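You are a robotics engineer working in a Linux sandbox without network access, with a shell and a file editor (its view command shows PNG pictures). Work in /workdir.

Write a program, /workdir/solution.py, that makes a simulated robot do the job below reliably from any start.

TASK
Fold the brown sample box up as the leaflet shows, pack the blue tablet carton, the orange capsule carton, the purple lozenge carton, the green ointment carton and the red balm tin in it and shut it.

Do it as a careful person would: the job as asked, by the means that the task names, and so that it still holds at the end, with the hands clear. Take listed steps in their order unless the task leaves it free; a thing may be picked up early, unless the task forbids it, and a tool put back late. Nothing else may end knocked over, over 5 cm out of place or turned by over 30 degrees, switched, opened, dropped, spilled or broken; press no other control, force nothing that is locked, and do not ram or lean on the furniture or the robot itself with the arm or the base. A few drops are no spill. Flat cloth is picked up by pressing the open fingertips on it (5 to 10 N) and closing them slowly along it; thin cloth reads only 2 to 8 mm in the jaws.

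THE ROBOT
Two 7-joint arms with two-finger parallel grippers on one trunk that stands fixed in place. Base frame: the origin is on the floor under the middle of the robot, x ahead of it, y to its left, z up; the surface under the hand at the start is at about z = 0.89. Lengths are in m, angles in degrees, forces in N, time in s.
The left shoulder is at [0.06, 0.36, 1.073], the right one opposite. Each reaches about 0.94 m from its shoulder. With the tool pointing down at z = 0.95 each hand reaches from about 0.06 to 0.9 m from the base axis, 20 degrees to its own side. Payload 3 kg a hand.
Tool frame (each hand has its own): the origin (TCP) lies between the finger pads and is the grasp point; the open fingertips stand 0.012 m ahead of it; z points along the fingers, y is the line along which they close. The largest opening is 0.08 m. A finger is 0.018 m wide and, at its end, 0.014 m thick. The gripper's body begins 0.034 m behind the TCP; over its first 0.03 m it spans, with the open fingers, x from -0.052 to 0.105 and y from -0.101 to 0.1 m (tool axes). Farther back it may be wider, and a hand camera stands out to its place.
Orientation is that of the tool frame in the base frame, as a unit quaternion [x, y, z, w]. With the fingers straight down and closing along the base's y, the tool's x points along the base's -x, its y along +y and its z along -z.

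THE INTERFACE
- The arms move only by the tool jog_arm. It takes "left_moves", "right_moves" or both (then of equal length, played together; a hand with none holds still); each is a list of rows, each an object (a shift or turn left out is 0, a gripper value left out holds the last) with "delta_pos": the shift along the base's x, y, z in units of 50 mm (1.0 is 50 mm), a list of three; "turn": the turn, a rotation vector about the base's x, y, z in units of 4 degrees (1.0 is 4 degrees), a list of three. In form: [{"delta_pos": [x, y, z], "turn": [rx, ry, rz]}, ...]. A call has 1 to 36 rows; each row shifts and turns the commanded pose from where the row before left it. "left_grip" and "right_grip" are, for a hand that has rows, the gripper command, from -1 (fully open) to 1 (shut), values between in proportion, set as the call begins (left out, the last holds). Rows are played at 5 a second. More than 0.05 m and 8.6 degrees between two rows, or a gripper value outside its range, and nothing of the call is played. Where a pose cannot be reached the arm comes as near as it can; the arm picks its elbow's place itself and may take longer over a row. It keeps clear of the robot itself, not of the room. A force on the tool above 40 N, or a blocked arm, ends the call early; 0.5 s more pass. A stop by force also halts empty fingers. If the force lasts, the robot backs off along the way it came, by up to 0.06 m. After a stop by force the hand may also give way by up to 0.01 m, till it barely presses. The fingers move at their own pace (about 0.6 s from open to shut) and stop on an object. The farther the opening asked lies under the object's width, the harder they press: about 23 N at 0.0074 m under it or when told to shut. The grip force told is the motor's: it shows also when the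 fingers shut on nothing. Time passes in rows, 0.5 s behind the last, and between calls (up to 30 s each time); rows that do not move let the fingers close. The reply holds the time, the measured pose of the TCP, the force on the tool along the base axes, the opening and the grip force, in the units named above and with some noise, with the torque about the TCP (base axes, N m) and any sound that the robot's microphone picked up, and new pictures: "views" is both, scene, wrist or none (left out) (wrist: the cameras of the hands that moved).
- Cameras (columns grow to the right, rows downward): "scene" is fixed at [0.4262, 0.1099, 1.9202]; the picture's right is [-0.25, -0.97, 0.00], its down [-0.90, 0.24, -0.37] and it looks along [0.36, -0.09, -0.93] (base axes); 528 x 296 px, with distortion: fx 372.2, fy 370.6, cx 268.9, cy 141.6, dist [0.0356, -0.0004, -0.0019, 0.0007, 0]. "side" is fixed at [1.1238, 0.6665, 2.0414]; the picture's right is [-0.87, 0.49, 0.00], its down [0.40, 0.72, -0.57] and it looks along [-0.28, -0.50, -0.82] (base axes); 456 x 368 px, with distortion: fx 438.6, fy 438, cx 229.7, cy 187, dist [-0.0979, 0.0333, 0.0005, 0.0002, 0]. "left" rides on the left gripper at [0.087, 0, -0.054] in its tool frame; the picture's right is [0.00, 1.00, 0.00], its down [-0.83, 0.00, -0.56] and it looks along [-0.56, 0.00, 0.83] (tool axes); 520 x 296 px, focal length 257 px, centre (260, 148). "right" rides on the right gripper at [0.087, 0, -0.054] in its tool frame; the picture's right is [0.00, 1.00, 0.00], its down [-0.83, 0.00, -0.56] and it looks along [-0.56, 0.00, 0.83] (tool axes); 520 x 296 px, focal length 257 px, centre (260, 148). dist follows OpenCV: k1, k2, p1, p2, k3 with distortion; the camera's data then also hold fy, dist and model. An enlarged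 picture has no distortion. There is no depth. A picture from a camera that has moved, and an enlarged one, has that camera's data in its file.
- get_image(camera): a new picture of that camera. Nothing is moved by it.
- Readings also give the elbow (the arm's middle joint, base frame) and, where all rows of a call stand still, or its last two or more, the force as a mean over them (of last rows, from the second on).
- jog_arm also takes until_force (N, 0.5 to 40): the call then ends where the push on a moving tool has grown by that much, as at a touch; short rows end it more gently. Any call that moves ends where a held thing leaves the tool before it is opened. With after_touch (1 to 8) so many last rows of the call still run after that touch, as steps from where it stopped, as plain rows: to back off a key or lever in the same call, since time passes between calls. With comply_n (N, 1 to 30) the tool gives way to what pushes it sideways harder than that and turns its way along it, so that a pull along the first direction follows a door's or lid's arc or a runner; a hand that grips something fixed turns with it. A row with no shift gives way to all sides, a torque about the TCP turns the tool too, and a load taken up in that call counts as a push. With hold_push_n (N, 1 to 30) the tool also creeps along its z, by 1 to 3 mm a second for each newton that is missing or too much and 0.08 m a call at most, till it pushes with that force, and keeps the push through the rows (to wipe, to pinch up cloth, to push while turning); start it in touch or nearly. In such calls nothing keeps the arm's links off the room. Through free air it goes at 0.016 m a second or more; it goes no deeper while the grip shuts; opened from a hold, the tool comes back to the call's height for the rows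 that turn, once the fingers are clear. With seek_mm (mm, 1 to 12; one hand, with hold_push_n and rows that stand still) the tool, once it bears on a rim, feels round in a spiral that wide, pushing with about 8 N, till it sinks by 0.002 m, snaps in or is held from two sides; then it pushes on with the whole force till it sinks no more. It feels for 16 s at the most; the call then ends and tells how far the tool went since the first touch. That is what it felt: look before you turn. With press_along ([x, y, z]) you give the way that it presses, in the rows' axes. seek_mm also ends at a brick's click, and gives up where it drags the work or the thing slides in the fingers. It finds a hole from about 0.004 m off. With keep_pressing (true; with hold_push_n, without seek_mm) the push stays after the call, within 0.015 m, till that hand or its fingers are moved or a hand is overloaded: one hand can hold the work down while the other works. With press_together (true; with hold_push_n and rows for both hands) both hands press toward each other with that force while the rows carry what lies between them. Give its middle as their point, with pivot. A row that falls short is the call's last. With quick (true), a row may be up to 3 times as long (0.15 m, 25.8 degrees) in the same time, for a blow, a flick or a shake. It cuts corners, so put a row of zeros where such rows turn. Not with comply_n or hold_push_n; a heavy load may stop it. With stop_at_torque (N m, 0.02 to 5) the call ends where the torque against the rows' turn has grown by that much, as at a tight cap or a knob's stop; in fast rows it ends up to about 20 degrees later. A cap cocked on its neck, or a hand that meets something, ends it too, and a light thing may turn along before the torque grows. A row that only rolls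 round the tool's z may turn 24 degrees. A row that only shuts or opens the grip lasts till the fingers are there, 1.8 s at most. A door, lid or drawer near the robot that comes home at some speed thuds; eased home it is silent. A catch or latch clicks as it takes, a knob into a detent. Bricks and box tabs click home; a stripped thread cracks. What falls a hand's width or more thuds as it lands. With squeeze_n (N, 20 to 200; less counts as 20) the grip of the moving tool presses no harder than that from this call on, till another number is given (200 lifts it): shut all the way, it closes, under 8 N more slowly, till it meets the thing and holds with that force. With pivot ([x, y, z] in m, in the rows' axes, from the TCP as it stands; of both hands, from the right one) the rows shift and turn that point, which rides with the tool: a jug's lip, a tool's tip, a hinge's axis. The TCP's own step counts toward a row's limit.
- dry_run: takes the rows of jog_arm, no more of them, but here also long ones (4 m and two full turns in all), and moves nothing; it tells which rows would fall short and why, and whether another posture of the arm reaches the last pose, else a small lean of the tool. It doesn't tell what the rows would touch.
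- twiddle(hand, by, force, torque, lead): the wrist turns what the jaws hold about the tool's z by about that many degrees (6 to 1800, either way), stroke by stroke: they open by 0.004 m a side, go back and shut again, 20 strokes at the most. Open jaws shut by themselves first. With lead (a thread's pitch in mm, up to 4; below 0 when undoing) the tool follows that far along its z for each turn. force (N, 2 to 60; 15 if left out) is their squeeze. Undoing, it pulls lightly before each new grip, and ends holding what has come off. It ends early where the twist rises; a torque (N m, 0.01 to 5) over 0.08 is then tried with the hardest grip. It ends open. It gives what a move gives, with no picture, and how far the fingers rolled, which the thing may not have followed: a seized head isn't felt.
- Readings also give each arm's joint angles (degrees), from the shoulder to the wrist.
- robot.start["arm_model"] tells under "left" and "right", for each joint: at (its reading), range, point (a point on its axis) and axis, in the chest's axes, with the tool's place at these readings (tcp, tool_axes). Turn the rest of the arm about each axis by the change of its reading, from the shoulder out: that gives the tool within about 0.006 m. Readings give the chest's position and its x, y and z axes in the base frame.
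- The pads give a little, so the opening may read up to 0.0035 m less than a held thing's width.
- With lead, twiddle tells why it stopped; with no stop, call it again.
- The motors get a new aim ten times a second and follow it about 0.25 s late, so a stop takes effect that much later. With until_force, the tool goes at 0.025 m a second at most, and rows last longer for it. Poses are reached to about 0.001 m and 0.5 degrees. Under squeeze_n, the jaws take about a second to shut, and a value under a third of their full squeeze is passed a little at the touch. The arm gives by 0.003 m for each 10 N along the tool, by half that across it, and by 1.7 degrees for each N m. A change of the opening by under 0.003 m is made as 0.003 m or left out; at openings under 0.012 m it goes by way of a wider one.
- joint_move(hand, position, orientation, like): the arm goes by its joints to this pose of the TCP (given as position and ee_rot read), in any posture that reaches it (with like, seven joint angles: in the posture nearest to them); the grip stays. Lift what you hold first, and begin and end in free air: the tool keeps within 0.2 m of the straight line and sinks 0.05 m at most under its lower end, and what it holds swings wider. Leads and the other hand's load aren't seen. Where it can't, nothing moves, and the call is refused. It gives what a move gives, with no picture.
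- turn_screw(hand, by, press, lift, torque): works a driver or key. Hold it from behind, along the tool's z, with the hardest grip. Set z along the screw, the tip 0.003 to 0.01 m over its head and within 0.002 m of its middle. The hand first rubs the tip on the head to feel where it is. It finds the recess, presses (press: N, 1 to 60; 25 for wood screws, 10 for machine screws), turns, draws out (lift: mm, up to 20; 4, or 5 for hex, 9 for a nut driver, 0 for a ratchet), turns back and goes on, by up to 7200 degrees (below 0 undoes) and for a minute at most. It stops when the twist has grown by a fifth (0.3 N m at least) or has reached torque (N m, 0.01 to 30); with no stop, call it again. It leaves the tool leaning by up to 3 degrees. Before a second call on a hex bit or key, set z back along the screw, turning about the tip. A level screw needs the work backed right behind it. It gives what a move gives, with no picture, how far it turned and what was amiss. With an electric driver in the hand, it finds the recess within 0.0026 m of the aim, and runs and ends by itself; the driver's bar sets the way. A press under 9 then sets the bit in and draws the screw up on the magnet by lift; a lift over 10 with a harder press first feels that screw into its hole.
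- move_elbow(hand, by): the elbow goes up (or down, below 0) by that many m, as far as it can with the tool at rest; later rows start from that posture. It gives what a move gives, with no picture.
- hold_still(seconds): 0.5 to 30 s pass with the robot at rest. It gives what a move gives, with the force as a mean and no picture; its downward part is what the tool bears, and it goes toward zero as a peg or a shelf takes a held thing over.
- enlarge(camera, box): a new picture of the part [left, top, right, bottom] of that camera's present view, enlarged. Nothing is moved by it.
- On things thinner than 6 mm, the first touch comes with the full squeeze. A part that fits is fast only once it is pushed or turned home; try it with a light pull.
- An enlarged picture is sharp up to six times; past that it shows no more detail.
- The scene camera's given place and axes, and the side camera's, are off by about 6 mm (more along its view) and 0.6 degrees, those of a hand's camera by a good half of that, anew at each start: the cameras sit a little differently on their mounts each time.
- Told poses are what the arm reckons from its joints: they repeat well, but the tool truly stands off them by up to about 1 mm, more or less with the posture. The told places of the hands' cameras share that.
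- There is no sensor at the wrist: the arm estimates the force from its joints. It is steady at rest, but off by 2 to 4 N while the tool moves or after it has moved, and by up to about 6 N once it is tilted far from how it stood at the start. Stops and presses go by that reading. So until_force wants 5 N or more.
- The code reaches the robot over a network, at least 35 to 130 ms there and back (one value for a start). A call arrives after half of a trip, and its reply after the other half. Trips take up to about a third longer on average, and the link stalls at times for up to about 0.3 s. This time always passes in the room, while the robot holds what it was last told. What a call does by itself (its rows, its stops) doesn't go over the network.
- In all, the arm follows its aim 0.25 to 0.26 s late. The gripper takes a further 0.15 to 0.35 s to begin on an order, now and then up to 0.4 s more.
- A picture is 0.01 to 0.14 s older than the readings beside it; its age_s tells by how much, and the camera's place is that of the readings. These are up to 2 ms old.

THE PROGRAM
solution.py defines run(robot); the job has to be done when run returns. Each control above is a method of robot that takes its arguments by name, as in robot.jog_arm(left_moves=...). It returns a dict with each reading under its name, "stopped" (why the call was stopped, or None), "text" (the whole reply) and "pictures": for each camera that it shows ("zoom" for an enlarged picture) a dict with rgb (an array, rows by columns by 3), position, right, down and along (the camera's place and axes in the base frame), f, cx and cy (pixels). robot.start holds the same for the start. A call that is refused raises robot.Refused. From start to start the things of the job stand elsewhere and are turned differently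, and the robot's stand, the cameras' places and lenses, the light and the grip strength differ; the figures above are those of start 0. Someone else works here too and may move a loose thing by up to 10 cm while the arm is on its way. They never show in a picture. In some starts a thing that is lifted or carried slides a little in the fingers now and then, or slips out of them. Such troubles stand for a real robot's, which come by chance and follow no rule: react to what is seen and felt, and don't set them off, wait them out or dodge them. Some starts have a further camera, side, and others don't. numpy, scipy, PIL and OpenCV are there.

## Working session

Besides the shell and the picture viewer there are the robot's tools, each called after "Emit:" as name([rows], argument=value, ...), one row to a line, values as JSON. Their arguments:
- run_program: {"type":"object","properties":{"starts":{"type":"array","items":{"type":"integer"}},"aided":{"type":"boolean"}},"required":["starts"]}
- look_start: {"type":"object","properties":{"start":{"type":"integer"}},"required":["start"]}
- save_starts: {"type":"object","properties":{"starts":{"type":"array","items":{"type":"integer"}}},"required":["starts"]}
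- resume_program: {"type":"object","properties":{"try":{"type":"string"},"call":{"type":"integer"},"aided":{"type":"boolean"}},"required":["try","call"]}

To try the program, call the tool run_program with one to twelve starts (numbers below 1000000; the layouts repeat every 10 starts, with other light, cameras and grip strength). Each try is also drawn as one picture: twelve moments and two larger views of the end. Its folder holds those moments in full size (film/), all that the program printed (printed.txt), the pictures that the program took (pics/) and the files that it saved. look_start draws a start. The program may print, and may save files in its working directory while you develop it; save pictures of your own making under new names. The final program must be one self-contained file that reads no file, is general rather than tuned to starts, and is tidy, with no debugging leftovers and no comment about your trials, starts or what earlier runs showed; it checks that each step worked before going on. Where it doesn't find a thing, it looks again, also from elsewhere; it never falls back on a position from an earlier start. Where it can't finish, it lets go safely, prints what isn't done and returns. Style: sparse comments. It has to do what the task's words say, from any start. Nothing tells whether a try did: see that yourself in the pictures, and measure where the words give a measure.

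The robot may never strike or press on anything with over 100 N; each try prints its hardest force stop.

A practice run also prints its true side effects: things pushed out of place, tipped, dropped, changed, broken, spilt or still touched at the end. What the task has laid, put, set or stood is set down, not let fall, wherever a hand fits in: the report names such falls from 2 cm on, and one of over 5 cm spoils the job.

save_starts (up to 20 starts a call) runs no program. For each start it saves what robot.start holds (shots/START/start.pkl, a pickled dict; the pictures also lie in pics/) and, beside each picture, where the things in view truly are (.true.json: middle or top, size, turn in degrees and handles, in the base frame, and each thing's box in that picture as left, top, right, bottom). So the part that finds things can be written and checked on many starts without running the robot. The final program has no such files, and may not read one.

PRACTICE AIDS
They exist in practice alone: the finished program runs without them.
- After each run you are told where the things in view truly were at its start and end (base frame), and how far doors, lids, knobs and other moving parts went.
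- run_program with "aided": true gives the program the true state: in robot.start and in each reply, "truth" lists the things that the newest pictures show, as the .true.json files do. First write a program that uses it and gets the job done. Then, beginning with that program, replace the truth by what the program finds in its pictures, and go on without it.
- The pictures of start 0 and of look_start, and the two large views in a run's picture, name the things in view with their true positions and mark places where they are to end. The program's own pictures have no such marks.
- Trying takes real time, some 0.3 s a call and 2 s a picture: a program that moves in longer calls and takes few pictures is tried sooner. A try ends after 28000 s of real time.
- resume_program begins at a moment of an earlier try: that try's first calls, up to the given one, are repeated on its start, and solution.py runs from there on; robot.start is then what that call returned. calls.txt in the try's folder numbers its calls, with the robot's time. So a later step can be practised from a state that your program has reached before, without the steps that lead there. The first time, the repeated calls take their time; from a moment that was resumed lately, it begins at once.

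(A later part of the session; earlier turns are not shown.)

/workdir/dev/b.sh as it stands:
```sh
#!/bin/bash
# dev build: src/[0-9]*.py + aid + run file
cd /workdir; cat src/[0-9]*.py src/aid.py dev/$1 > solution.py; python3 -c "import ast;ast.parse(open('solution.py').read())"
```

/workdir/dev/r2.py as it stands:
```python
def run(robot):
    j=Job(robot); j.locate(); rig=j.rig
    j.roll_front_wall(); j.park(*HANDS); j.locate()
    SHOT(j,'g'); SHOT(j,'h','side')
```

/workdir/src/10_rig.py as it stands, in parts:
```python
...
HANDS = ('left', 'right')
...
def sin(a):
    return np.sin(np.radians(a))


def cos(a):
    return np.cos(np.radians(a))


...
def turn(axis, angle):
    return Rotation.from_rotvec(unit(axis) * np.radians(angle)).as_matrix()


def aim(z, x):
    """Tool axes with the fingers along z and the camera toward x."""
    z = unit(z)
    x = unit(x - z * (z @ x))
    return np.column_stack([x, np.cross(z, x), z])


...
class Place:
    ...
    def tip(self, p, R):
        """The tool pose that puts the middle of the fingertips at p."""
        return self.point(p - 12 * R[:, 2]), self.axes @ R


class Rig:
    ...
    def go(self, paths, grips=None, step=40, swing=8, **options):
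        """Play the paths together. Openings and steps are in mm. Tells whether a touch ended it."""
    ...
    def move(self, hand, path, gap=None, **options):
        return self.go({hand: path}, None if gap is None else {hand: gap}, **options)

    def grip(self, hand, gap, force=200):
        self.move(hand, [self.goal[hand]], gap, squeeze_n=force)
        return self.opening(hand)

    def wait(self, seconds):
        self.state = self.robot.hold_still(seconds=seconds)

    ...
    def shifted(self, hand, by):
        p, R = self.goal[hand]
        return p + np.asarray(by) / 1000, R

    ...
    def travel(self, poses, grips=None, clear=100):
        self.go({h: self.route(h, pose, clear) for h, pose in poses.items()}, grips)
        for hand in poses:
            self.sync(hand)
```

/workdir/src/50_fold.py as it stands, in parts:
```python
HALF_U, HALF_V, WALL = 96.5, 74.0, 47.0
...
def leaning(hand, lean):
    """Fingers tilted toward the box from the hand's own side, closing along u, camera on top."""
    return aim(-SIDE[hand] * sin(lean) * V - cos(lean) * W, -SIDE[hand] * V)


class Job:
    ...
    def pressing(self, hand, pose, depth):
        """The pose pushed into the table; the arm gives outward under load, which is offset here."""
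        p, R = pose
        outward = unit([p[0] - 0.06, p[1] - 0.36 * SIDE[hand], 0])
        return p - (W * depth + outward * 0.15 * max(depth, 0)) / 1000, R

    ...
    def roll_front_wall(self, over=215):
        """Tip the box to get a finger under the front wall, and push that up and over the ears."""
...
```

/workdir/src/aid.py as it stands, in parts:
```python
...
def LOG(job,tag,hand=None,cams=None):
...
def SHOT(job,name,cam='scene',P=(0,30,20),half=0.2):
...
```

```bash
cd /workdir && cat src/10_rig.py && cat src/50_fold.py && cat src/aid.py
```

```text
"""Fold the sample box, pack the five samples and shut it.

Box frame (mm): origin on the table under the middle of the base, v toward the
lid, u along the lid's hinge (away from the robot), w up.
"""
import cv2
import numpy as np
from scipy import ndimage, optimize
from scipy.spatial.transform import Rotation

TABLE = 0.89
HANDS = ('left', 'right')
SIDE = {'left': 1, 'right': -1}
U, V, W = np.eye(3)


class Trouble(Exception):
    pass


def sin(a):
    return np.sin(np.radians(a))


def cos(a):
    return np.cos(np.radians(a))


def unit(v):
    v = np.asarray(v, float)
    return v / np.linalg.norm(v)


def turn(axis, angle):
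    return Rotation.from_rotvec(unit(axis) * np.radians(angle)).as_matrix()


def aim(z, x):
    """Tool axes with the fingers along z and the camera toward x."""
    z = unit(z)
    x = unit(x - z * (z @ x))
    return np.column_stack([x, np.cross(z, x), z])


def other(hand):
    return 'left' if hand == 'right' else 'right'


class Place:
    """A frame that lies on the table."""

    def __init__(self, x, y, yaw):
        self.origin = np.array([x, y, TABLE])
        self.yaw = yaw
        self.axes = turn(W, yaw)

    def point(self, p):
        return self.origin + np.asarray(p, float) @ self.axes.T / 1000

    def local(self, p):
        return (np.asarray(p) - self.origin) @ self.axes * 1000

    def tip(self, p, R):
        """The tool pose that puts the middle of the fingertips at p."""
        return self.point(p - 12 * R[:, 2]), self.axes @ R


class Rig:
    """The two arms, moved along lists of poses."""

    def __init__(self, robot):
        self.robot = robot
        self.state = robot.start
        self.goal = {h: self.pose(h) for h in HANDS}

    def pose(self, hand):
        return (np.array(self.state[hand + '_position']),
                Rotation.from_quat(self.state[hand + '_ee_rot']).as_matrix())

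    def force(self, hand):
        return np.array(self.state[hand + '_contact_force'])

    def opening(self, hand):
        return self.state[hand + '_opening'] * 1000

    def rows(self, hand, path, step, swing):
        p, R = self.goal[hand]
        rows = []
        for q, Q in path:
            spin = Rotation.from_matrix(Q @ R.T).as_rotvec(degrees=True)
            n = int(np.ceil(max(np.linalg.norm(q - p) * 1000 / step, np.linalg.norm(spin) / swing, 1e-6)))
            rows += [((q - p) / n, spin / n)] * n
            p, R = q, Q
        return rows

    def go(self, paths, grips=None, step=40, swing=8, **options):
        """Play the paths together. Openings and steps are in mm. Tells whether a touch ended it."""
        rows = {h: self.rows(h, path, step, swing) for h, path in paths.items()}
        count = max(map(len, rows.values()))
        for h, gap in (grips or {}).items():
            options[h + '_grip'] = float(np.clip(1 - gap / 40, -1, 1))
        for first in range(0, count, 36):
            part = {h: (r + [(np.zeros(3), np.zeros(3))] * count)[first:min(first + 36, count)]
                    for h, r in rows.items()}
            moves = {h + '_moves': [{'delta_pos': (d / 0.05).tolist(), 'turn': (s / 4).tolist()} for d, s in r]
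                     for h, r in part.items()}
            self.state = self.robot.jog_arm(**moves, **options)
            stopped = self.state['stopped']
            if stopped:
                self.goal.update({h: self.pose(h) for h in paths})
                if 'as was asked' not in stopped:
                    raise Trouble(stopped)
                return True
            for h, r in part.items():
                p, R = self.goal[h]
                for d, s in r:
                    p, R = p + d, Rotation.from_rotvec(s, degrees=True).as_matrix() @ R
                self.goal[h] = p, R
        return False

    def move(self, hand, path, gap=None, **options):
        return self.go({hand: path}, None if gap is None else {hand: gap}, **options)

    def grip(self, hand, gap, force=200):
        self.move(hand, [self.goal[hand]], gap, squeeze_n=force)
        return self.opening(hand)

    def wait(self, seconds):
        self.state = self.robot.hold_still(seconds=seconds)

    def sync(self, hand):
        self.goal[hand] = self.pose(hand)

    def shifted(self, hand, by):
        p, R = self.goal[hand]
        return p + np.asarray(by) / 1000, R

    def route(self, hand, pose, clear):
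        """Up to the height `clear`, across, and down; the wrist turns the way that its joint allows."""
        def split(R):
            axis = np.cross(-W, R[:, 2])
            lean = axis / max(np.linalg.norm(axis), 1e-9) * np.arccos(np.clip(-R[2, 2], -1, 1))
            x = Rotation.from_rotvec(-lean).apply(R[:, 0])
            return lean, (np.degrees(np.arctan2(-SIDE[hand] * x[1], x[0])) - 65) % 360 + 65

        (p, R), (q, Q) = self.goal[hand], pose
        (lean0, twist0), (lean1, twist1) = split(R), split(Q)
        a = np.array([*p[:2], max(p[2], TABLE + clear / 1000)])
        b = np.array([*q[:2], max(q[2], TABLE + clear / 1000)])
        n = int(max(np.linalg.norm(b - a) / 0.038,
                    (abs(twist1 - twist0) + np.degrees(np.linalg.norm(lean1 - lean0))) / 7.8)) + 1
        path = [(a, R)]
        for f in np.linspace(0, 1, n + 1)[1:]:
            twist = twist0 + (twist1 - twist0) * f
            upright = aim(-W, np.array([cos(twist), -SIDE[hand] * sin(twist), 0]))
            path.append((a + (b - a) * f, Rotation.from_rotvec(lean0 + (lean1 - lean0) * f).as_matrix() @ upright))
        return path + [pose]

    def travel(self, poses, grips=None, clear=100):
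        self.go({h: self.route(h, pose, clear) for h, pose in poses.items()}, grips)
        for hand in poses:
            self.sync(hand)


HALF_U, HALF_V, WALL = 96.5, 74.0, 47.0
WORK = Place(0.62, 0.04, 0)


def leaning(hand, lean):
    """Fingers tilted toward the box from the hand's own side, closing along u, camera on top."""
    return aim(-SIDE[hand] * sin(lean) * V - cos(lean) * W, -SIDE[hand] * V)


class Job:
    def __init__(self, robot):
        self.rig = Rig(robot)
        self.box = None

    def pressing(self, hand, pose, depth):
        """The pose pushed into the table; the arm gives outward under load, which is offset here."""
        p, R = pose
        outward = unit([p[0] - 0.06, p[1] - 0.36 * SIDE[hand], 0])
        return p - (W * depth + outward * 0.15 * max(depth, 0)) / 1000, R

    def holder(self, hand, spot, depth, lean=45):
        pose = self.box.tip(np.array([*spot, 2 + 9 * sin(lean)]), leaning(hand, lean))
        return self.pressing(hand, pose, depth)

    def let_go(self, hand):
        self.rig.move(hand, [self.rig.shifted(hand, 12 * W)], step=8)
        self.rig.move(hand, [self.rig.shifted(hand, 25 * W - 60 * self.rig.goal[hand][1][:, 2])])

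    def park(self, *hands):
        self.rig.travel({h: (np.array([0.55, 0.04 + 0.36 * SIDE[h], 1.12]), leaning(h, 30)) for h in hands}, clear=130)

    def hold(self, helper, spot, hand, pose, gap):
        """Bring both hands to their places and pin the card down with the helper's fingertips."""
        self.rig.travel({hand: pose, helper: self.holder(helper, spot, -40)}, {hand: gap, helper: 0})
        self.press(helper, lambda depth: self.holder(helper, spot, depth), 25)

    def press(self, hand, pose_at, force):
        """Press with about that force. Gives the depth that it took."""
        rig = self.rig
        rig.move(hand, [pose_at(-6)], step=20)
        free = rig.force(hand)[2]
        rig.move(hand, [pose_at(9)], step=5)
        depth = np.clip(9 * force / max(rig.force(hand)[2] - free, 1), 9, 16)
        rig.move(hand, [pose_at(depth)], step=5)
        return depth

    def fold_panel(self, hand, hinge, out, cam, length, over, spot):
        """Lift a flat panel by its edge, fold it over to the angle `over` and let the crease set."""
        rig, box, helper = self.rig, self.box, other(hand)
        hinge = np.array([*hinge, 0.0])
        heel_at = length + 4 - 80

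        def rolled(roll):
            return aim(sin(roll) * out - cos(roll) * W, cam)

        def across(roll):
            return cos(roll) * out + sin(roll) * W

        def heel(roll, gap, depth):
            mid = hinge + out * heel_at + W * (3 + max(0, 12 * sin(roll))) + across(roll) * gap / 2
            return self.pressing(hand, box.tip(mid, rolled(roll + 0.5 * (depth > 5))), depth)

        def toe(s, w, roll=-3):
            return box.tip(hinge + out * s + W * w - across(roll) * 40, rolled(roll))

        def face(angle, r):
            return np.array([r * cos(angle) + 1.5 * sin(angle), 1.5 + r * sin(angle) - 1.5 * cos(angle)])

        def span(angle):
            roll = 0
            for _ in range(12):
                d = face(angle, length) - [heel_at, 3 + max(0, 12 * sin(roll))]
                roll = np.degrees(np.arctan2(d[1], d[0])) - 0.25
            return roll, np.linalg.norm(d)

        # One finger presses inside the crease, the other grips the cut edge, and the hand rolls.
        self.hold(helper, spot, hand, heel(-1.8, 80, -30), 80)
        press = self.press(hand, lambda depth: heel(-1.8, 80, depth), 21)
        rig.move(hand, [heel(-1.8, 74, press)], 62, squeeze_n=20)
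        gap = rig.grip(hand, 62, 20) + 1
        LOG(self, 'sq', hand)
        found = hinge + out * ((box.local(rig.pose(hand)[0]) - hinge) @ out + gap / 2 - length)
        print('found', found - hinge)
        hinge, heel_at = hinge + out * (heel_at + 37 + gap / 2 - length), length - gap
        roll, gap = span(25)
        rig.move(hand, [heel(*span(a), press) for a in range(5, 26, 5)], gap - 7)
        LOG(self, 's1', hand)
        rig.move(hand, [heel(roll, gap, 4), heel(roll, gap, -4)], step=6)
        rig.move(hand, [heel(roll, 76, -4)] * 2, 80)
        # The edge now stands clear of the table, and the pad carries it on round.
        hinge = found
        rig.sync(hand)
        for start, below, stop in ((7, 4.2, 37), (15, 10, 82)):
            rig.move(hand, [toe(length + 7, 14), toe(length + 6, face(start, length)[1] - below)], step=12)
            LOG(self, 'open', hand)
            rig.move(hand, [toe(*face(a, length) - [3, below]) for a in np.arange(start, stop + 1, 5)], step=5)
            LOG(self, 's2', hand)
        rig.move(hand, [toe(*face(a, length - 12)) for a in np.linspace(90, over, 10)], step=5)
        rig.wait(10)
        LOG(self, 'over', hand)
        rig.move(hand, [toe(*face(a, length - 12)) for a in np.linspace(over, 80, 6)]
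                 + [toe(length / 2, length - 10), toe(length / 2, length + 25)], step=15)
        LOG(self, 'off', hand)

    def fold_sides(self):
        rig = self.rig
        self.fold_panel('right', (-HALF_U, 10), -U, -V, WALL, 148, (0, 175))
        self.let_go('left')
        self.locate()
        held = np.array([-HALF_U, -10, WALL - 22])
        rig.travel({'right': self.box.tip(held, aim(-W, -V))}, {'right': 40}, clear=80)
        rig.grip('right', 0)
        LOG(self, 'pinch', 'right')
        rig.move('right', [WORK.tip(held, aim(-W, -V))], step=10, swing=2)
        rig.grip('right', 30)
        rig.move('right', [rig.shifted('right', 60 * W)], step=20)
        self.park('right')
        self.locate()
        self.fold_panel('left', (HALF_U, -10), U, V, WALL, 148, (0, -152))

    def fold_ears(self, hand, over):
        """The right hand turns the front ears in, the left hand the back ones."""
        rig, helper, end = self.rig, other(hand), SIDE[hand]

        def swung(side, angle, w=22):
            along = cos(angle) * end * V - sin(angle) * side * U
            return self.box.tip(np.array([side * HALF_U, end * 70.5, w]) + 41 * along, aim(-W, along))

        self.hold(helper, (0, -end * 163 + 11), hand, swung(-1, 0, 80), 44)
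        for side in (-1, 1):
            rig.travel({hand: swung(side, 0)}, {hand: 44}, clear=80)
            rig.grip(hand, 0)
            LOG(self, 'ear pinch', hand)
            rig.move(hand, [swung(side, a) for a in np.linspace(0, over, 20)[1:]])
            rig.wait(10)
            LOG(self, 'ear over', hand)
            print(rig.state[hand + '_joint angles'])
            rig.move(hand, [swung(side, a) for a in np.linspace(over, 85, 9)[1:]])
            rig.grip(hand, 20)
            rig.move(hand, [rig.shifted(hand, 55 * W)], step=20)
            LOG(self, 'ear off', hand)
        self.let_go(helper)

    def roll_front_wall(self, over=215):
        """Tip the box to get a finger under the front wall, and push that up and over the ears."""
        rig, box = self.rig, self.box
        held = aim(-sin(20) * V - cos(20) * W, V)

        def holding(pitch, depth=0):
            R = turn(U, -pitch)
            p = R @ np.array([-HALF_U, 10 - HALF_V, 27]) + HALF_V * V
            return self.pressing('left', box.tip(p, R @ held), depth)

        def pushing(angle, lean=50, off=0):
            wall = min(angle, 90)
            top = wall + 0.6 * (angle - wall)
            p = np.array([-77, -HALF_V, 1.5])
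            for a, length in ((wall, WALL), (top, 7), (angle, 33)):
                p = p + length * (sin(a) * W - cos(a) * V)
            back = -sin(angle) * V - cos(angle) * W
            R = leaning('right', lean)
            return box.tip(p + back * (1.5 + off + 9 * abs(back @ R[:, 0])), R)

        under = box.tip(np.array([-77, -200, 9]), leaning('right', 50))
        rig.travel({'left': holding(0), 'right': under}, {'left': 36, 'right': 0}, clear=80)
        rig.grip('left', 0)
        LOG(self, 'pinch', 'left')
        rig.move('left', [holding(a) for a in (3, 6, 9)])
        LOG(self, 'pitched', 'right')
        rig.move('right', [box.tip(np.array([-77, -164, 9]), leaning('right', 50))], step=10)
        SHOT(self, 'f0', 'right')
        rig.go({'left': [holding(a) for a in (6, 3, 0)], 'right': [pushing(a) for a in (13, 17, 22)]})
        rig.move('left', [holding(0, 8)], step=4)
        LOG(self, 'down', 'right')
        rig.move('right', [pushing(a) for a in range(25, 91, 5)])
        LOG(self, '90', 'right')
        SHOT(self, 'f1', 'side')
        for lo, hi in ((90, 135), (135, 180), (180, over)):
            rig.move('right', [pushing(a, 45) for a in np.linspace(lo, hi, 8)[1:]])
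            LOG(self, str(hi), 'right', ['right', 'left'])
            SHOT(self, 'f%d' % hi, 'right')
        rig.wait(8)
        rig.move('right', [pushing(a, 45) for a in np.linspace(over, 110, 8)[1:]] + [pushing(110, 45, 40)])
        LOG(self, 'off', 'right', ['right', 'left'])
        rig.move('left', [holding(0)], step=4)
        rig.grip('left', 30)
        rig.move('left', [rig.shifted('left', 60 * W)], step=20)


# ---------------------------------------------------------------- dev only
from PIL import Image
np.set_printoptions(suppress=True, precision=4, linewidth=200)
SHORT={'left side':'Ns','right side':'Fs','left front ear':'NFe','right front ear':'FFe','left back ear':'NBe','right back ear':'FBe','front wall':'front','wall top':'top','inner wall':'inner','back wall':'back','lid':'lid','lid flap':'flap','left lid wing':'Nw','right lid wing':'Fw'}
def things(r): return {t['name'].replace('brown sample box ',''):t for t in r.get('truth') or []}
def angles(T): return ' '.join('%s=%.1f'%(SHORT[k],T[k]['now']) for k in SHORT if k in T and abs(T[k]['now'])>1.0)
VERBOSE=[1]
def LOG(job,tag,hand=None,cams=None):
    rig=job.rig; T={}
    if VERBOSE[0] or cams:
        for c in cams or [hand]: T.update(things(rig.robot.get_image(camera=c)))
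    s='  %s t=%.0f'%(tag,rig.state['clock'])
    for h in ([hand,other(hand)] if hand else HANDS):
        p,R=rig.pose(h); q=job.box.local(p+0.012*R[:,2]); g=job.box.local(rig.goal[h][0]+0.012*rig.goal[h][1][:,2])
        s+=' | %s %s e%s F%s o%.1f g%.0f'%(h[0].upper(),q.round().astype(int),(q-g).round().astype(int),(rig.force(h)@job.box.axes).round().astype(int),rig.opening(h),rig.state[h+'_grip_force'])
    print(s,'|',angles(T),' '.join(l for l in rig.state.get('text','').split('\n') if 'sound' in l.lower() or 'click' in l.lower())[:100])
PIV={'front wall':(0,-74),'back wall':(0,74),'left side':(-96.5,0),'right side':(96.5,0),'lid':(0,121),'wall top':(0,-121),'lid flap':(0,259),'left lid wing':(-92,190),'right lid wing':(92,190)}
def true_locate(job,cams=('scene','side','left','right')):
    T={}
    for c in cams:
        if c=='side' and 'side' not in job.rig.robot.start['pictures'] and not HAS_SIDE[0]: continue
        try: T.update(things(job.rig.robot.get_image(camera=c)))
        except job.rig.robot.Refused: HAS_SIDE[0]=0
    b=T['brown sample box']; A=[(0,0)];Q=[b['centre'][:2]]
    flat=lambda *ks: all(k in T and abs(T[k]['now'])<4 for k in ks)
    for k,ok in (('front wall',1),('back wall',1),('left side',1),('right side',1),('lid',flat('back wall')),('wall top',flat('front wall')),('lid flap',flat('back wall','lid')),('left lid wing',flat('back wall','lid')),('right lid wing',flat('back wall','lid'))):
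        if k in T and ok: A.append(PIV[k]);Q.append(T[k]['pivot'][:2])
    A=np.array(A)/1000;Q=np.array(Q);a=A-A.mean(0);q=Q-Q.mean(0)
    yaw=np.degrees(np.arctan2((a[:,0]*q[:,1]-a[:,1]*q[:,0]).sum(),(a*q).sum())) if len(A)>2 else b['yaw']
    yaw=np.clip(yaw,b['yaw']-.5,b['yaw']+.5)
    job.box=Place(*(Q.mean(0)-turn(W,yaw)[:2,:2]@A.mean(0)),yaw); job.T=T
    print('BOX',job.box.origin[:2],'%.1f'%yaw,'tilt',b['tilt'],angles(T))
HAS_SIDE=[1]
Job.locate=true_locate
CAM={}
def SHOT(job,name,cam='scene',P=(0,30,20),half=0.2):
    robot=job.rig.robot
    c=robot.get_image(camera=cam)['pictures'][cam]
    if cam in HANDS: Image.fromarray(c['rgb']).save(name+'.png'); return
    d=job.box.point(P)-c['position']; z=d@c['along']; x=c['cx']+c['f']*(d@c['right'])/z; y=c['cy']+c['f']*(d@c['down'])/z
    H,Wd=c['rgb'].shape[:2]; hw=min(c['f']*half/z,Wd/2); hh=hw*H/Wd
    x=np.clip(x,hw,Wd-hw); y=np.clip(y,hh,H-hh)
    Image.fromarray(robot.enlarge(camera=cam,box=[int(x-hw),int(y-hh),int(x+hw),int(y+hh)])['pictures']['zoom']['rgb']).save(name+'.png')
```

Emit:
resume_program(try="024_start4", call=135, aided=true)

```text
start 4: the program ran to its end; ended at 285 s after 46 calls; force stops 0; side effects: none; picture: runs/025_start4/film.png
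truly, at the start (base frame, m): brown sample box middle [0.714, -0.027, 0.891], turned 11.0 degrees; blue tablet carton middle [0.614, -0.345, 0.903], turned -86.0 degrees; brown sample box inside top [0.714, -0.025, 0.893], turned 11.0 degrees; orange capsule carton middle [0.689, -0.34, 0.903], turned -86.0 degrees; purple lozenge carton middle [0.937, 0.291, 0.903], turned -156.0 degrees; green ointment carton middle [0.971, 0.213, 0.904], turned -156.0 degrees; red balm tin middle [0.764, -0.335, 0.903], turned -86.0 degrees; brown sample box left lid wing middle [0.57, 0.143, 0.891], turned to 0.0 degrees (shut 90.0, open 0.0); steel sample tray middle [0.689, -0.34, 0.896], turned -86.0 degrees; brown sample box left back ear middle [0.578, 0.047, 0.891], turned to 0.0 degrees (shut 90.0, open 0.0); brown sample box left front ear middle [0.614, -0.147, 0.891], turned to -0.0 degrees (shut 90.0, open 0.0); brown sample box lid middle [0.679, 0.16, 0.891], turned to -0.0 degrees (shut 90.0, open 0.0); brown sample box lid flap middle [0.662, 0.247, 0.891], turned to 0.0 degrees (shut 90.0, open 0.0); brown sample box inner wall middle [0.742, -0.175, 0.891], turned to -0.0 degrees (shut 90.0, open 0.0); brown sample box wall top middle [0.737, -0.149, 0.891], turned to -0.0 degrees (shut 90.0, open 0.0); brown sample box back wall middle [0.696, 0.07, 0.891], turned to -0.0 degrees (shut 90.0, open 0.0)
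truly, at the end (base frame, m): brown sample box middle [0.618, 0.037, 0.891], turned 1.0 degrees; blue tablet carton middle [0.614, -0.345, 0.903], turned -86.0 degrees; brown sample box inside top [0.618, 0.039, 0.893], turned 1.0 degrees; orange capsule carton middle [0.689, -0.34, 0.903], turned -86.0 degrees; purple lozenge carton middle [0.937, 0.291, 0.903], turned -156.0 degrees; green ointment carton middle [0.971, 0.213, 0.904], turned -156.0 degrees; red balm tin middle [0.764, -0.335, 0.903], turned -86.0 degrees; brown sample box lid flap middle [0.614, 0.316, 0.892], turned to 0.2 degrees (shut 90.0, open 0.0); steel sample tray middle [0.689, -0.34, 0.896], turned -86.0 degrees; brown sample box left lid wing middle [0.505, 0.229, 0.892], turned to 0.3 degrees (shut 90.0, open 0.0); brown sample box lid middle [0.615, 0.228, 0.892], turned to -0.0 degrees (shut 90.0, open 0.0); brown sample box inner wall middle [0.619, -0.055, 0.955], turned to 10.4 degrees (shut 90.0, open 0.0); brown sample box wall top middle [0.62, -0.066, 0.931], turned to 54.7 degrees (shut 90.0, open 0.0); brown sample box right lid wing middle [0.725, 0.232, 0.892], turned to 0.2 degrees (shut 90.0, open 0.0); brown sample box front wall middle [0.619, -0.052, 0.91], turned to 50.4 degrees (shut 90.0, open 0.0); brown sample box left front ear middle [0.549, -0.037, 0.918], turned to 85.3 degrees (shut 90.0, open 0.0)
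truly, parts that move: brown sample box left lid wing turns from 90 (shut) to 0 (open) degrees: 0 at the start, 0 to 0.3 on the way, 0.3 at the end; brown sample box left back ear turns from 90 (shut) to 0 (open) degrees: 0 at the start, -0.4 to 142.6 on the way, 84.6 at the end; brown sample box left front ear turns from 90 (shut) to 0 (open) degrees: -0 at the start, -0.5 to 143.4 on the way, 85.3 at the end; brown sample box lid turns from 90 (shut) to 0 (open) degrees: -0 at the start, -0 to 0.2 on the way, -0 at the end; brown sample box lid flap turns from 90 (shut) to 0 (open) degrees: 0 at the start, 0 to 0.2 on the way, 0.2 at the end; brown sample box inner wall turns from 90 (shut) to 0 (open) degrees: -0 at the start, -0 to 24.7 on the way, 10.4 at the end; brown sample box wall top turns from 90 (shut) to 0 (open) degrees: -0 at the start, -0.3 to 94 on the way, 54.7 at the end; brown sample box back wall turns from 90 (shut) to 0 (open) degrees: -0 at the start, -0.4 to 8.9 on the way, 0 at the end
BOX [0.6171 0.038 ] 0.5 tilt 0 NFe=85.1
  pinch t=246 | L [-95  11  28] e[0 0 0] F[0 1 2] o2.7 g45 | R [ -77 -200    9] e[0 0 0] F[ 1 -1  2] o0.0 g35 | Ns=90.2 NFe=85.0 NBe=84.6 FBe=85.3 
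  pitched t=247 | R [ -77 -200    9] e[0 0 0] F[ 1 -1  2] o0.0 g35 | L [-96  15  37] e[1 0 0] F[-2 -1  2] o2.7 g45 | Ns=89.6 NFe=85.0 NBe=84.6 FBe=85.3 back=8.9 
  down t=252 | R [ -78 -159   25] e[-1  0  0] F[ 2 -3 -1] o0.0 g35 | L [-96  11  28] e[2 0 9] F[-3  1 21] o2.7 g45 | Ns=89.5 NFe=85.0 FFe=84.8 NBe=84.6 FBe=85.3 front=17.6 top=8.1 inner=6.9 
  90 t=255 | R [-77 -82  89] e[ 0 -1  1] F[ 2 -2  1] o0.0 g34 | L [-96  11  28] e[2 0 9] F[-2  1 20] o2.7 g45 | Ns=89.5 NFe=89.2 FFe=88.3 NBe=84.6 FBe=85.3 front=83.4 top=7.4 inner=6.6 
  135 t=258 | R [-77 -50  81] e[ 0 -2  2] F[ 2 -6  5] o0.0 g35 | L [-96  11  28] e[2 0 9] F[-2  1 20] o2.7 g44 | Ns=89.4 NFe=95.1 FFe=93.4 NBe=84.6 FBe=85.3 front=90.8 top=27.7 inner=13.2 
  180 t=260 | R [-77 -38  65] e[ 0 -3  4] F[ 0 -7  8] o0.0 g35 | L [-96  11  28] e[2 0 9] F[-2  1 20] o2.7 g45 | Ns=89.3 NFe=107.3 FFe=99.0 NBe=84.6 FBe=85.3 front=91.3 top=60.8 inner=15.7 
  215 t=262 | R [-77 -33  42] e[0 1 2] F[ 2 -1  6] o0.0 g34 | L [-96  11  28] e[2 0 9] F[-2  2 19] o2.7 g45 | Ns=89.4 NFe=89.4 FFe=89.4 NBe=84.6 FBe=85.2 front=86.8 top=93.2 inner=24.7 
  off t=274 | R [ -78 -105  102] e[-1 -1  0] F[ 1 -2  1] o0.0 g35 | L [-96  11  28] e[2 0 9] F[-2  2 19] o2.7 g45 | Ns=89.3 NFe=86.7 FFe=85.5 NBe=84.6 FBe=85.2 front=50.5 top=54.7 inner=10.4 
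BOX [0.6179 0.037 ] 1.0 tilt 0 NFe=85.3 front=50.4 top=54.7 inner=10.4
```

View /workdir/view/leaf.png

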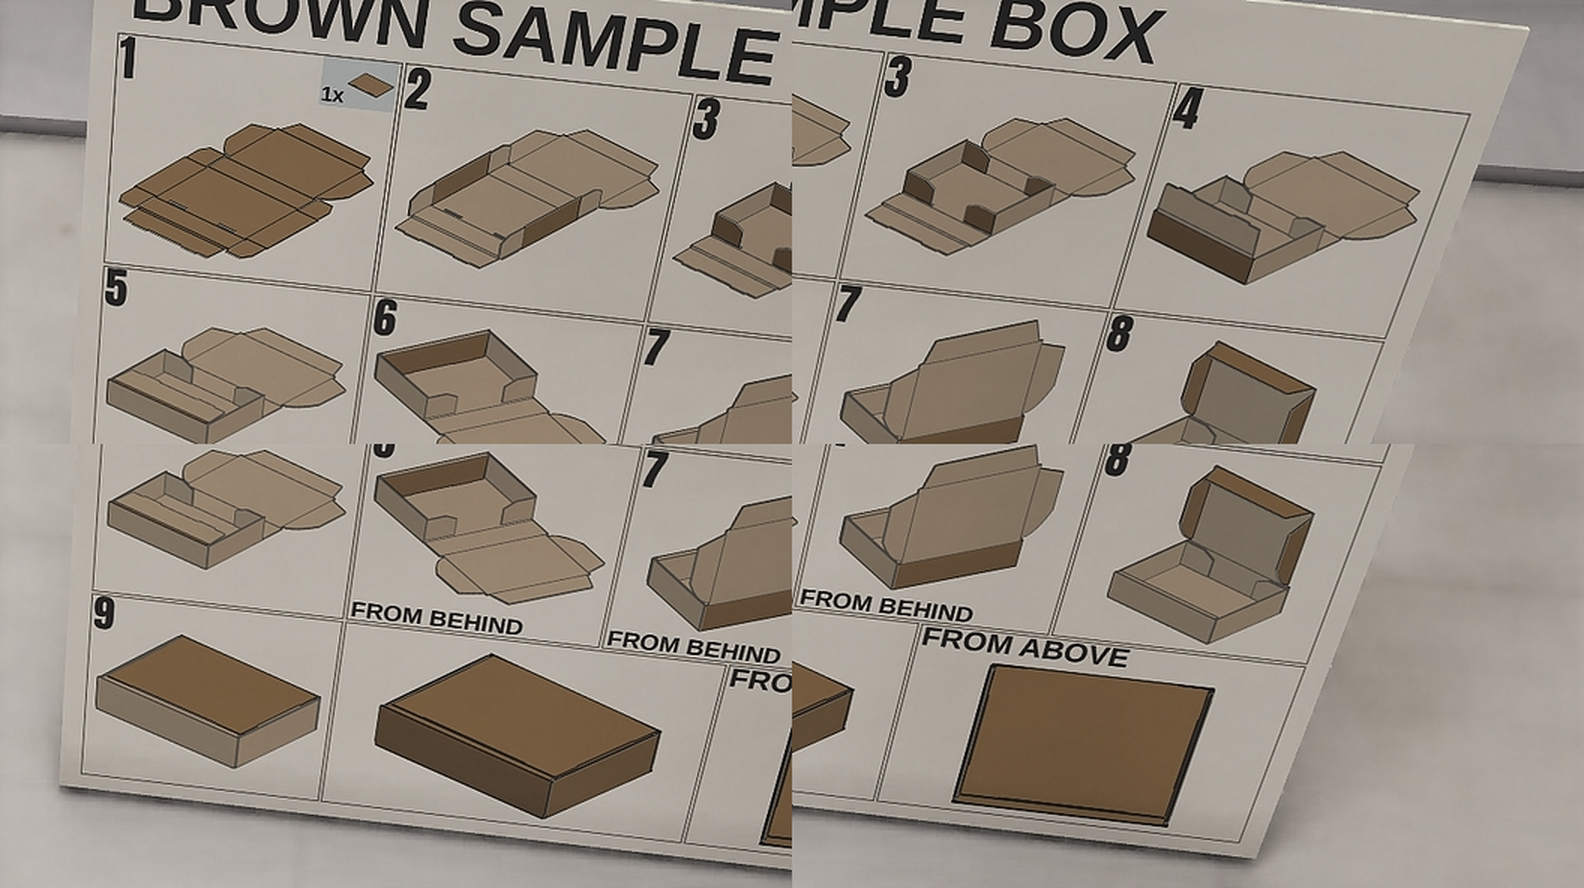

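```bash
cd /workdir && python3 dev/sheet.py last 3 f0 f1 f135 f180 f215 g h; ls runs/025_start4; cat dev/sheet.py; tail -50 runs/025_start4/calls.txt | cut -c1-150
```

```text
/workdir/runs/025_start4 (1584, 1119)
calls.txt
f0.png
f1.png
f135.png
f180.png
f215.png
film
film.png
g.png
h.png
pics
printed.txt
solution.py
import sys,glob
from PIL import Image,ImageDraw
run=sorted(glob.glob('/workdir/runs/*'))[-1] if sys.argv[1]=='last' else '/workdir/runs/'+sys.argv[1]
cols=int(sys.argv[2]); fs=[f for a in sys.argv[3:] for f in sorted(glob.glob(f'{run}/{a}.png'))]
ims=[Image.open(f) for f in fs]
W=max(i.size[0] for i in ims);H=max(i.size[1] for i in ims)
M=Image.new('RGB',(W*cols,H*((len(ims)+cols-1)//cols)))
for k,(i,f) in enumerate(zip(ims,fs)):
    i=i.convert('RGB');ImageDraw.Draw(i).text((3,3),f.split('/')[-1][:-4],fill=(255,0,0)); M.paste(i,((k%cols)*W,(k//cols)*H))
M.save('/workdir/view/s.png');print(run,M.size)
132 230.9 s get_image
133 231.9 s jog_arm
134 232.9 s jog_arm
135 237.5 s jog_arm
136 237.6 s get_image
137 237.7 s get_image
138 237.8 s get_image
139 237.9 s get_image
140 244.5 s jog_arm
141 245.7 s jog_arm
142 245.8 s get_image
143 247.0 s jog_arm
144 247.1 s get_image
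145 249.2 s jog_arm
146 249.3 s get_image
147 250.6 s jog_arm
148 251.8 s jog_arm
149 251.9 s get_image
150 255.3 s jog_arm
151 255.4 s get_image
152 255.5 s get_image
153 255.6 s enlarge
154 257.7 s jog_arm
155 257.8 s get_image
156 257.9 s get_image
157 258.0 s get_image
158 260.1 s jog_arm
159 260.2 s get_image
160 260.3 s get_image
161 260.4 s get_image
162 262.5 s jog_arm
163 262.6 s get_image
164 262.7 s get_image
165 262.8 s get_image
166 271.5 s hold_still
167 273.9 s jog_arm
168 274.0 s get_image
169 274.1 s get_image
170 275.3 s jog_arm
171 276.5 s jog_arm
172 277.7 s jog_arm
173 283.7 s jog_arm
174 283.8 s get_image
175 283.9 s get_image
176 284.0 s get_image
177 284.1 s get_image
178 284.2 s get_image
179 284.3 s enlarge
180 284.5 s get_image
181 284.6 s enlarge
```

View /workdir/view/s.png

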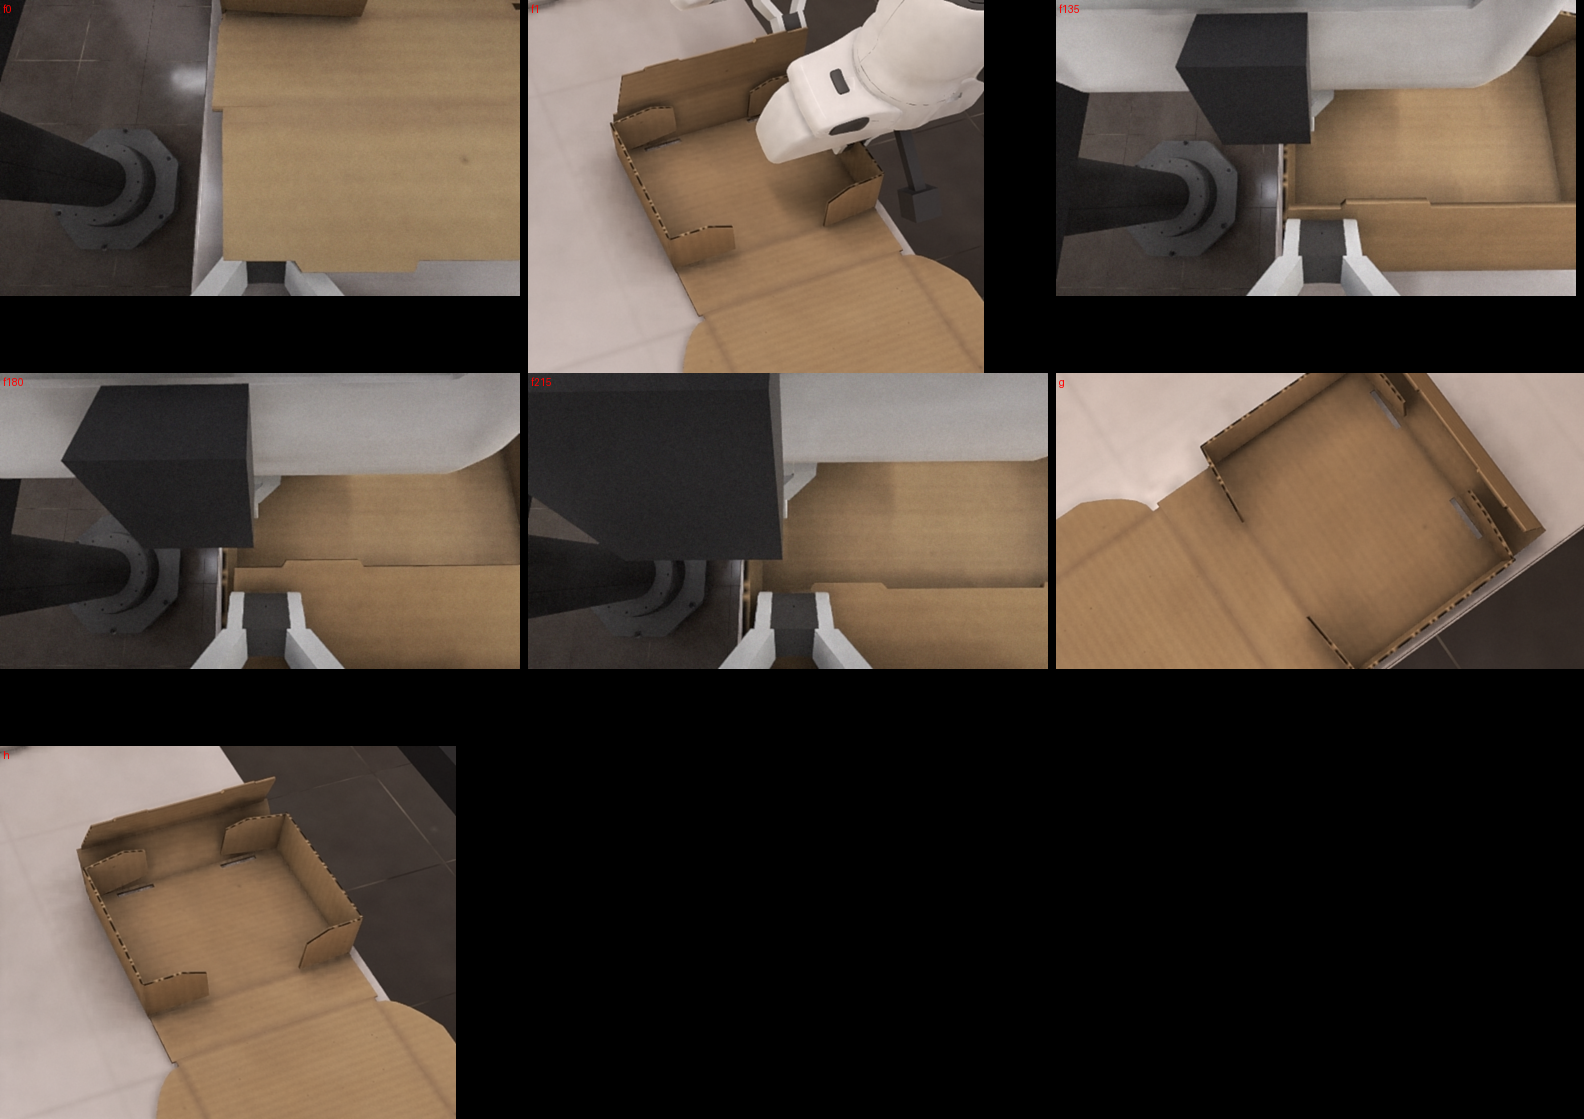

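```bash
cd /workdir && python3 - <<'E'
s=open('src/50_fold.py').read()
i=s.index('    def roll_front_wall')
s=s[:i]+'''    def roll_front_wall(self):
        """Tip the box to get a finger under the front wall, roll that over the ears and pinch it home."""
        rig, box = self.rig, self.box
        held = aim(-sin(20) * V - cos(20) * W, V)

        def holding(pitch, depth=0):
            R = turn(U, -pitch)
            p = R @ np.array([-HALF_U, 20 - HALF_V, 27]) + HALF_V * V
            return self.pressing('left', box.tip(p, R @ held), depth)

        def outside(u, wall, top, inner, r):
            p, angle = np.array([u, -HALF_V, 1.5]), 0
            for bend, length in ((wall, WALL), (top, 7), (inner, r)):
                angle += bend
                p = p + length * (sin(angle) * W - cos(angle) * V)
            return p, -sin(angle) * V - cos(angle) * W

        def pushing(angle, lean=50, off=0):
            past = max(angle - 90, 0)
            p, back = outside(-77, angle - past, 0.75 * past, 0.25 * past, 33)
            R = leaning('right', lean)
            return box.tip(p + back * (1.5 + off + 9 * abs(back @ R[:, 0])), R)

        def astride(inner_pad, gap):
            return box.tip(np.asarray(inner_pad) - gap / 2 * V, aim(-W, -U))

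        def nudging(wall, top, inner, off=0):
            p, back = outside(48, wall, top, inner, 38)
            return astride(p + back * (1.5 + off) - 14 * V, 46)

        rig.travel({'left': holding(0), 'right': box.tip(np.array([-77, -200, 9]), leaning('right', 50))},
                   {'left': 36, 'right': 0}, clear=80)
        rig.grip('left', 0)
        LOG(self, 'pinch', 'left')
        rig.move('left', [holding(a) for a in (3, 6, 9)])
        LOG(self, 'pitched', 'right')
        rig.move('right', [box.tip(np.array([-77, -164, 9]), leaning('right', 50))], step=10)
        rig.go({'left': [holding(a) for a in (6, 3, 0)], 'right': [pushing(a) for a in (13, 17, 22)]})
        rig.move('left', [holding(0, 8)], step=4)
        LOG(self, 'down', 'right')
        rig.move('right', [pushing(a) for a in range(25, 201, 5)])
        LOG(self, 'over', 'right', ['right', 'left'])
        rig.wait(6)
        rig.move('right', [pushing(a) for a in np.linspace(200, 80, 9)[1:]] + [pushing(80, 50, 35)])
        LOG(self, 'off', 'right', ['right', 'left'])

        rig.travel({'right': nudging(45, 45, 8, 12)}, {'right': 46}, clear=120)
        LOG(self, 'near', 'right', ['right', 'left'])
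        rig.move('right', [nudging(a, 50, 8) for a in range(45, 91, 5)], step=6)
        LOG(self, 'up', 'right', ['right', 'left'])
        rig.move('right', [nudging(90, 65, 10), astride([48, -41, 52], 46), astride([48, -38, 32], 46)], step=4)
        LOG(self, 'in', 'right', ['right', 'left'])
        SHOT(self, 'f1', 'right')
        for a in (40, 52, 64, 76):
            pad = np.array([48, -66 + 35 * cos(a), 48.5 - 35 * sin(a)])
            rig.move('right', [astride(pad, pad[1] + 77)], pad[1] + 77)
            LOG(self, 'a%d' % a, 'right', ['right', 'left'])
            print(rig.state['text'][-400:])
        rig.move('right', [astride([48, -65.5, 14], 10)], 0)
        rig.wait(2)
        LOG(self, 'click', 'right', ['right', 'left'])
        print(rig.state['text'][-400:])
        SHOT(self, 'f2', 'right')
        rig.move('left', [holding(0)], step=4)
        rig.go({h: [rig.goal[h]] for h in HANDS}, {h: 30 for h in HANDS})
        rig.go({h: [rig.shifted(h, 70 * W)] for h in HANDS}, step=20)
'''
open('src/50_fold.py','w').write(s)
E
dev/b.sh r2.py
```

```text
(no output)
```

Emit:
resume_program(try="024_start4", call=135, aided=true)

```text
start 4: the program crashed; ended at 287 s after 37 calls; force stops 0; side effects: sb box front is still touched; sb box inner is still touched; sb box left side is still touched; picture: runs/026_start4/film.png
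truly, at the start (base frame, m): brown sample box middle [0.714, -0.027, 0.891], turned 11.0 degrees; blue tablet carton middle [0.614, -0.345, 0.903], turned -86.0 degrees; brown sample box inside top [0.714, -0.025, 0.893], turned 11.0 degrees; orange capsule carton middle [0.689, -0.34, 0.903], turned -86.0 degrees; purple lozenge carton middle [0.937, 0.291, 0.903], turned -156.0 degrees; green ointment carton middle [0.971, 0.213, 0.904], turned -156.0 degrees; red balm tin middle [0.764, -0.335, 0.903], turned -86.0 degrees; brown sample box left lid wing middle [0.57, 0.143, 0.891], turned to 0.0 degrees (shut 90.0, open 0.0); steel sample tray middle [0.689, -0.34, 0.896], turned -86.0 degrees; brown sample box left back ear middle [0.578, 0.047, 0.891], turned to 0.0 degrees (shut 90.0, open 0.0); brown sample box left front ear middle [0.614, -0.147, 0.891], turned to -0.0 degrees (shut 90.0, open 0.0); brown sample box lid middle [0.679, 0.16, 0.891], turned to -0.0 degrees (shut 90.0, open 0.0); brown sample box lid flap middle [0.662, 0.247, 0.891], turned to 0.0 degrees (shut 90.0, open 0.0); brown sample box inner wall middle [0.742, -0.175, 0.891], turned to -0.0 degrees (shut 90.0, open 0.0); brown sample box wall top middle [0.737, -0.149, 0.891], turned to -0.0 degrees (shut 90.0, open 0.0); brown sample box back wall middle [0.696, 0.07, 0.891], turned to -0.0 degrees (shut 90.0, open 0.0)
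truly, at the end (base frame, m): brown sample box middle [0.618, 0.036, 0.891], turned 0.0 degrees; blue tablet carton middle [0.614, -0.345, 0.903], turned -86.0 degrees; brown sample box inside top [0.618, 0.038, 0.893], turned 0.0 degrees; orange capsule carton middle [0.689, -0.34, 0.903], turned -86.0 degrees; purple lozenge carton middle [0.937, 0.291, 0.903], turned -156.0 degrees; green ointment carton middle [0.971, 0.213, 0.904], turned -156.0 degrees; red balm tin middle [0.764, -0.335, 0.903], turned -86.0 degrees; brown sample box right front ear middle [0.686, -0.034, 0.915], turned to 89.6 degrees (shut 90.0, open 0.0); brown sample box left side middle [0.522, 0.036, 0.915], turned to 89.9 degrees (shut 90.0, open 0.0); brown sample box inner wall middle [0.618, -0.019, 0.918], turned to 52.1 degrees (shut 90.0, open 0.0); brown sample box front wall middle [0.619, -0.038, 0.915], turned to 89.7 degrees (shut 90.0, open 0.0); brown sample box wall top middle [0.619, -0.034, 0.938], turned to 96.5 degrees (shut 90.0, open 0.0); brown sample box left back ear middle [0.547, 0.109, 0.915], turned to 84.5 degrees (shut 90.0, open 0.0); brown sample box right side middle [0.715, 0.037, 0.915], turned to 90.1 degrees (shut 90.0, open 0.0); brown sample box left front ear middle [0.551, -0.035, 0.915], turned to 89.6 degrees (shut 90.0, open 0.0); brown sample box back wall middle [0.617, 0.134, 0.891], turned to 0.0 degrees (shut 90.0, open 0.0)
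truly, parts that move: brown sample box left lid wing turns from 90 (shut) to 0 (open) degrees: 0 at the start, 0 to 0.3 on the way, 0.3 at the end; brown sample box left back ear turns from 90 (shut) to 0 (open) degrees: 0 at the start, 0 to 84.6 on the way, 84.5 at the end; brown sample box left front ear turns from 90 (shut) to 0 (open) degrees: -0 at the start, -0 to 90 on the way, 89.6 at the end; brown sample box lid turns from 90 (shut) to 0 (open) degrees: -0 at the start, -0 to -0 on the way, 0 at the end; brown sample box lid flap turns from 90 (shut) to 0 (open) degrees: 0 at the start, 0 to 0.2 on the way, 0.2 at the end; brown sample box inner wall turns from 90 (shut) to 0 (open) degrees: -0 at the start, -0 to 52.1 on the way, 52.1 at the end; brown sample box wall top turns from 90 (shut) to 0 (open) degrees: -0 at the start, -0.2 to 98.1 on the way, 96.5 at the end; brown sample box back wall turns from 90 (shut) to 0 (open) degrees: -0 at the start, -0.1 to 8.6 on the way, 0 at the end
50.3 top=50.4 inner=7.5 
  up t=279 | R [ 48 -74  74] e[ 0  0 -1] F[ 0 -1  1] o45.5 g0 | L [-96  20  27] e[2 0 8] F[-2  1 16] o2.7 g45 | Ns=89.6 Fs=81.8 NFe=89.1 FFe=90.0 NBe=84.6 front=82.5 top=61.3 inner=9.1 
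  in t=282 | R [ 49 -61  34] e[1 0 2] F[1 0 4] o45.6 g0 | L [-96  20  27] e[2 0 8] F[-2  1 17] o2.7 g45 | Ns=89.9 Fs=90.4 NFe=90.0 FFe=93.3 NBe=84.6 front=90.5 top=96.8 inner=19.9 
  a40 t=284 | R [ 49 -58  28] e[1 1 2] F[0 0 6] o38.5 g4 | L [-96  20  27] e[2 0 8] F[ 0  0 17] o2.7 g45 | Ns=90.0 Fs=90.4 NFe=90.0 FFe=91.8 NBe=84.6 front=90.5 top=98.1 inner=26.2 
 0.0]
right_contact_force: [0.1, -0.2, 5.7]
right_ft_torque: [0.03, -0.05, 0.0]
right_opening: 0.0385
right_grip_force: 3.9
right_joint angles: [36.4, 34.4, -8.6, 90.7, 6.2, 55.2, 25.4]
right_elbow: [0.2648, -0.224, 1.288]
right joints allow a turn about the tool's z of: [100.0, -260.0]
chest position: [-0.0004, 0.0001, 1.0729]
chest axes: [[1.0, 0.0, 0.0004], [0.0, 1.0, 0.0], [-0.0004, 0.0, 1.0]]
  a52 t=285 | R [ 49 -61  23] e[1 0 2] F[-1 -1  6] o33.0 g2 | L [-96  20  27] e[2 0 8] F[ 0  1 17] o2.7 g44 | Ns=90.0 Fs=90.4 NFe=90.0 FFe=90.6 NBe=84.6 front=90.5 top=98.1 inner=38.5 
 0.0]
right_contact_force: [-0.7, -0.7, 5.7]
right_ft_torque: [0.0, 0.22, -0.08]
right_opening: 0.033
right_grip_force: 1.9
right_joint angles: [36.2, 34.6, -8.6, 91.2, 6.2, 54.6, 25.2]
right_elbow: [0.2662, -0.2241, 1.287]
right joints allow a turn about the tool's z of: [90.0, -260.0]
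chest position: [-0.0005, 0.0001, 1.0729]
chest axes: [[1.0, 0.0, 0.0004], [0.0, 1.0, 0.0], [-0.0004, 0.0, 1.0]]
Traceback (most recent call last):
  File "solution.py", line 421, in run
    j.roll_front_wall(); j.park(*HANDS); j.locate()
    ~~~~~~~~~~~~~~~~~^^
  File "solution.py", line 363, in roll_front_wall
    rig.move('right', [astride(pad, pad[1] + 77)], pad[1] + 77)
    ~~~~~~~~^^^^^^^^^^^^^^^^^^^^^^^^^^^^^^^^^^^^^^^^^^^^^^^^^^^
  File "solution.py", line 122, in move
    return self.go({hand: path}, None if gap is None else {hand: gap}, **options)
           ~~~~~~~^^^^^^^^^^^^^^^^^^^^^^^^^^^^^^^^^^^^^^^^^^^^^^^^^^^^^^^^^^^^^^^
  File "solution.py", line 112, in go
    raise Trouble(stopped)
<run_path>.Trouble: stopped in row 1 (right hand): the held thing left the tool; the commanded pose is now the measured one
```

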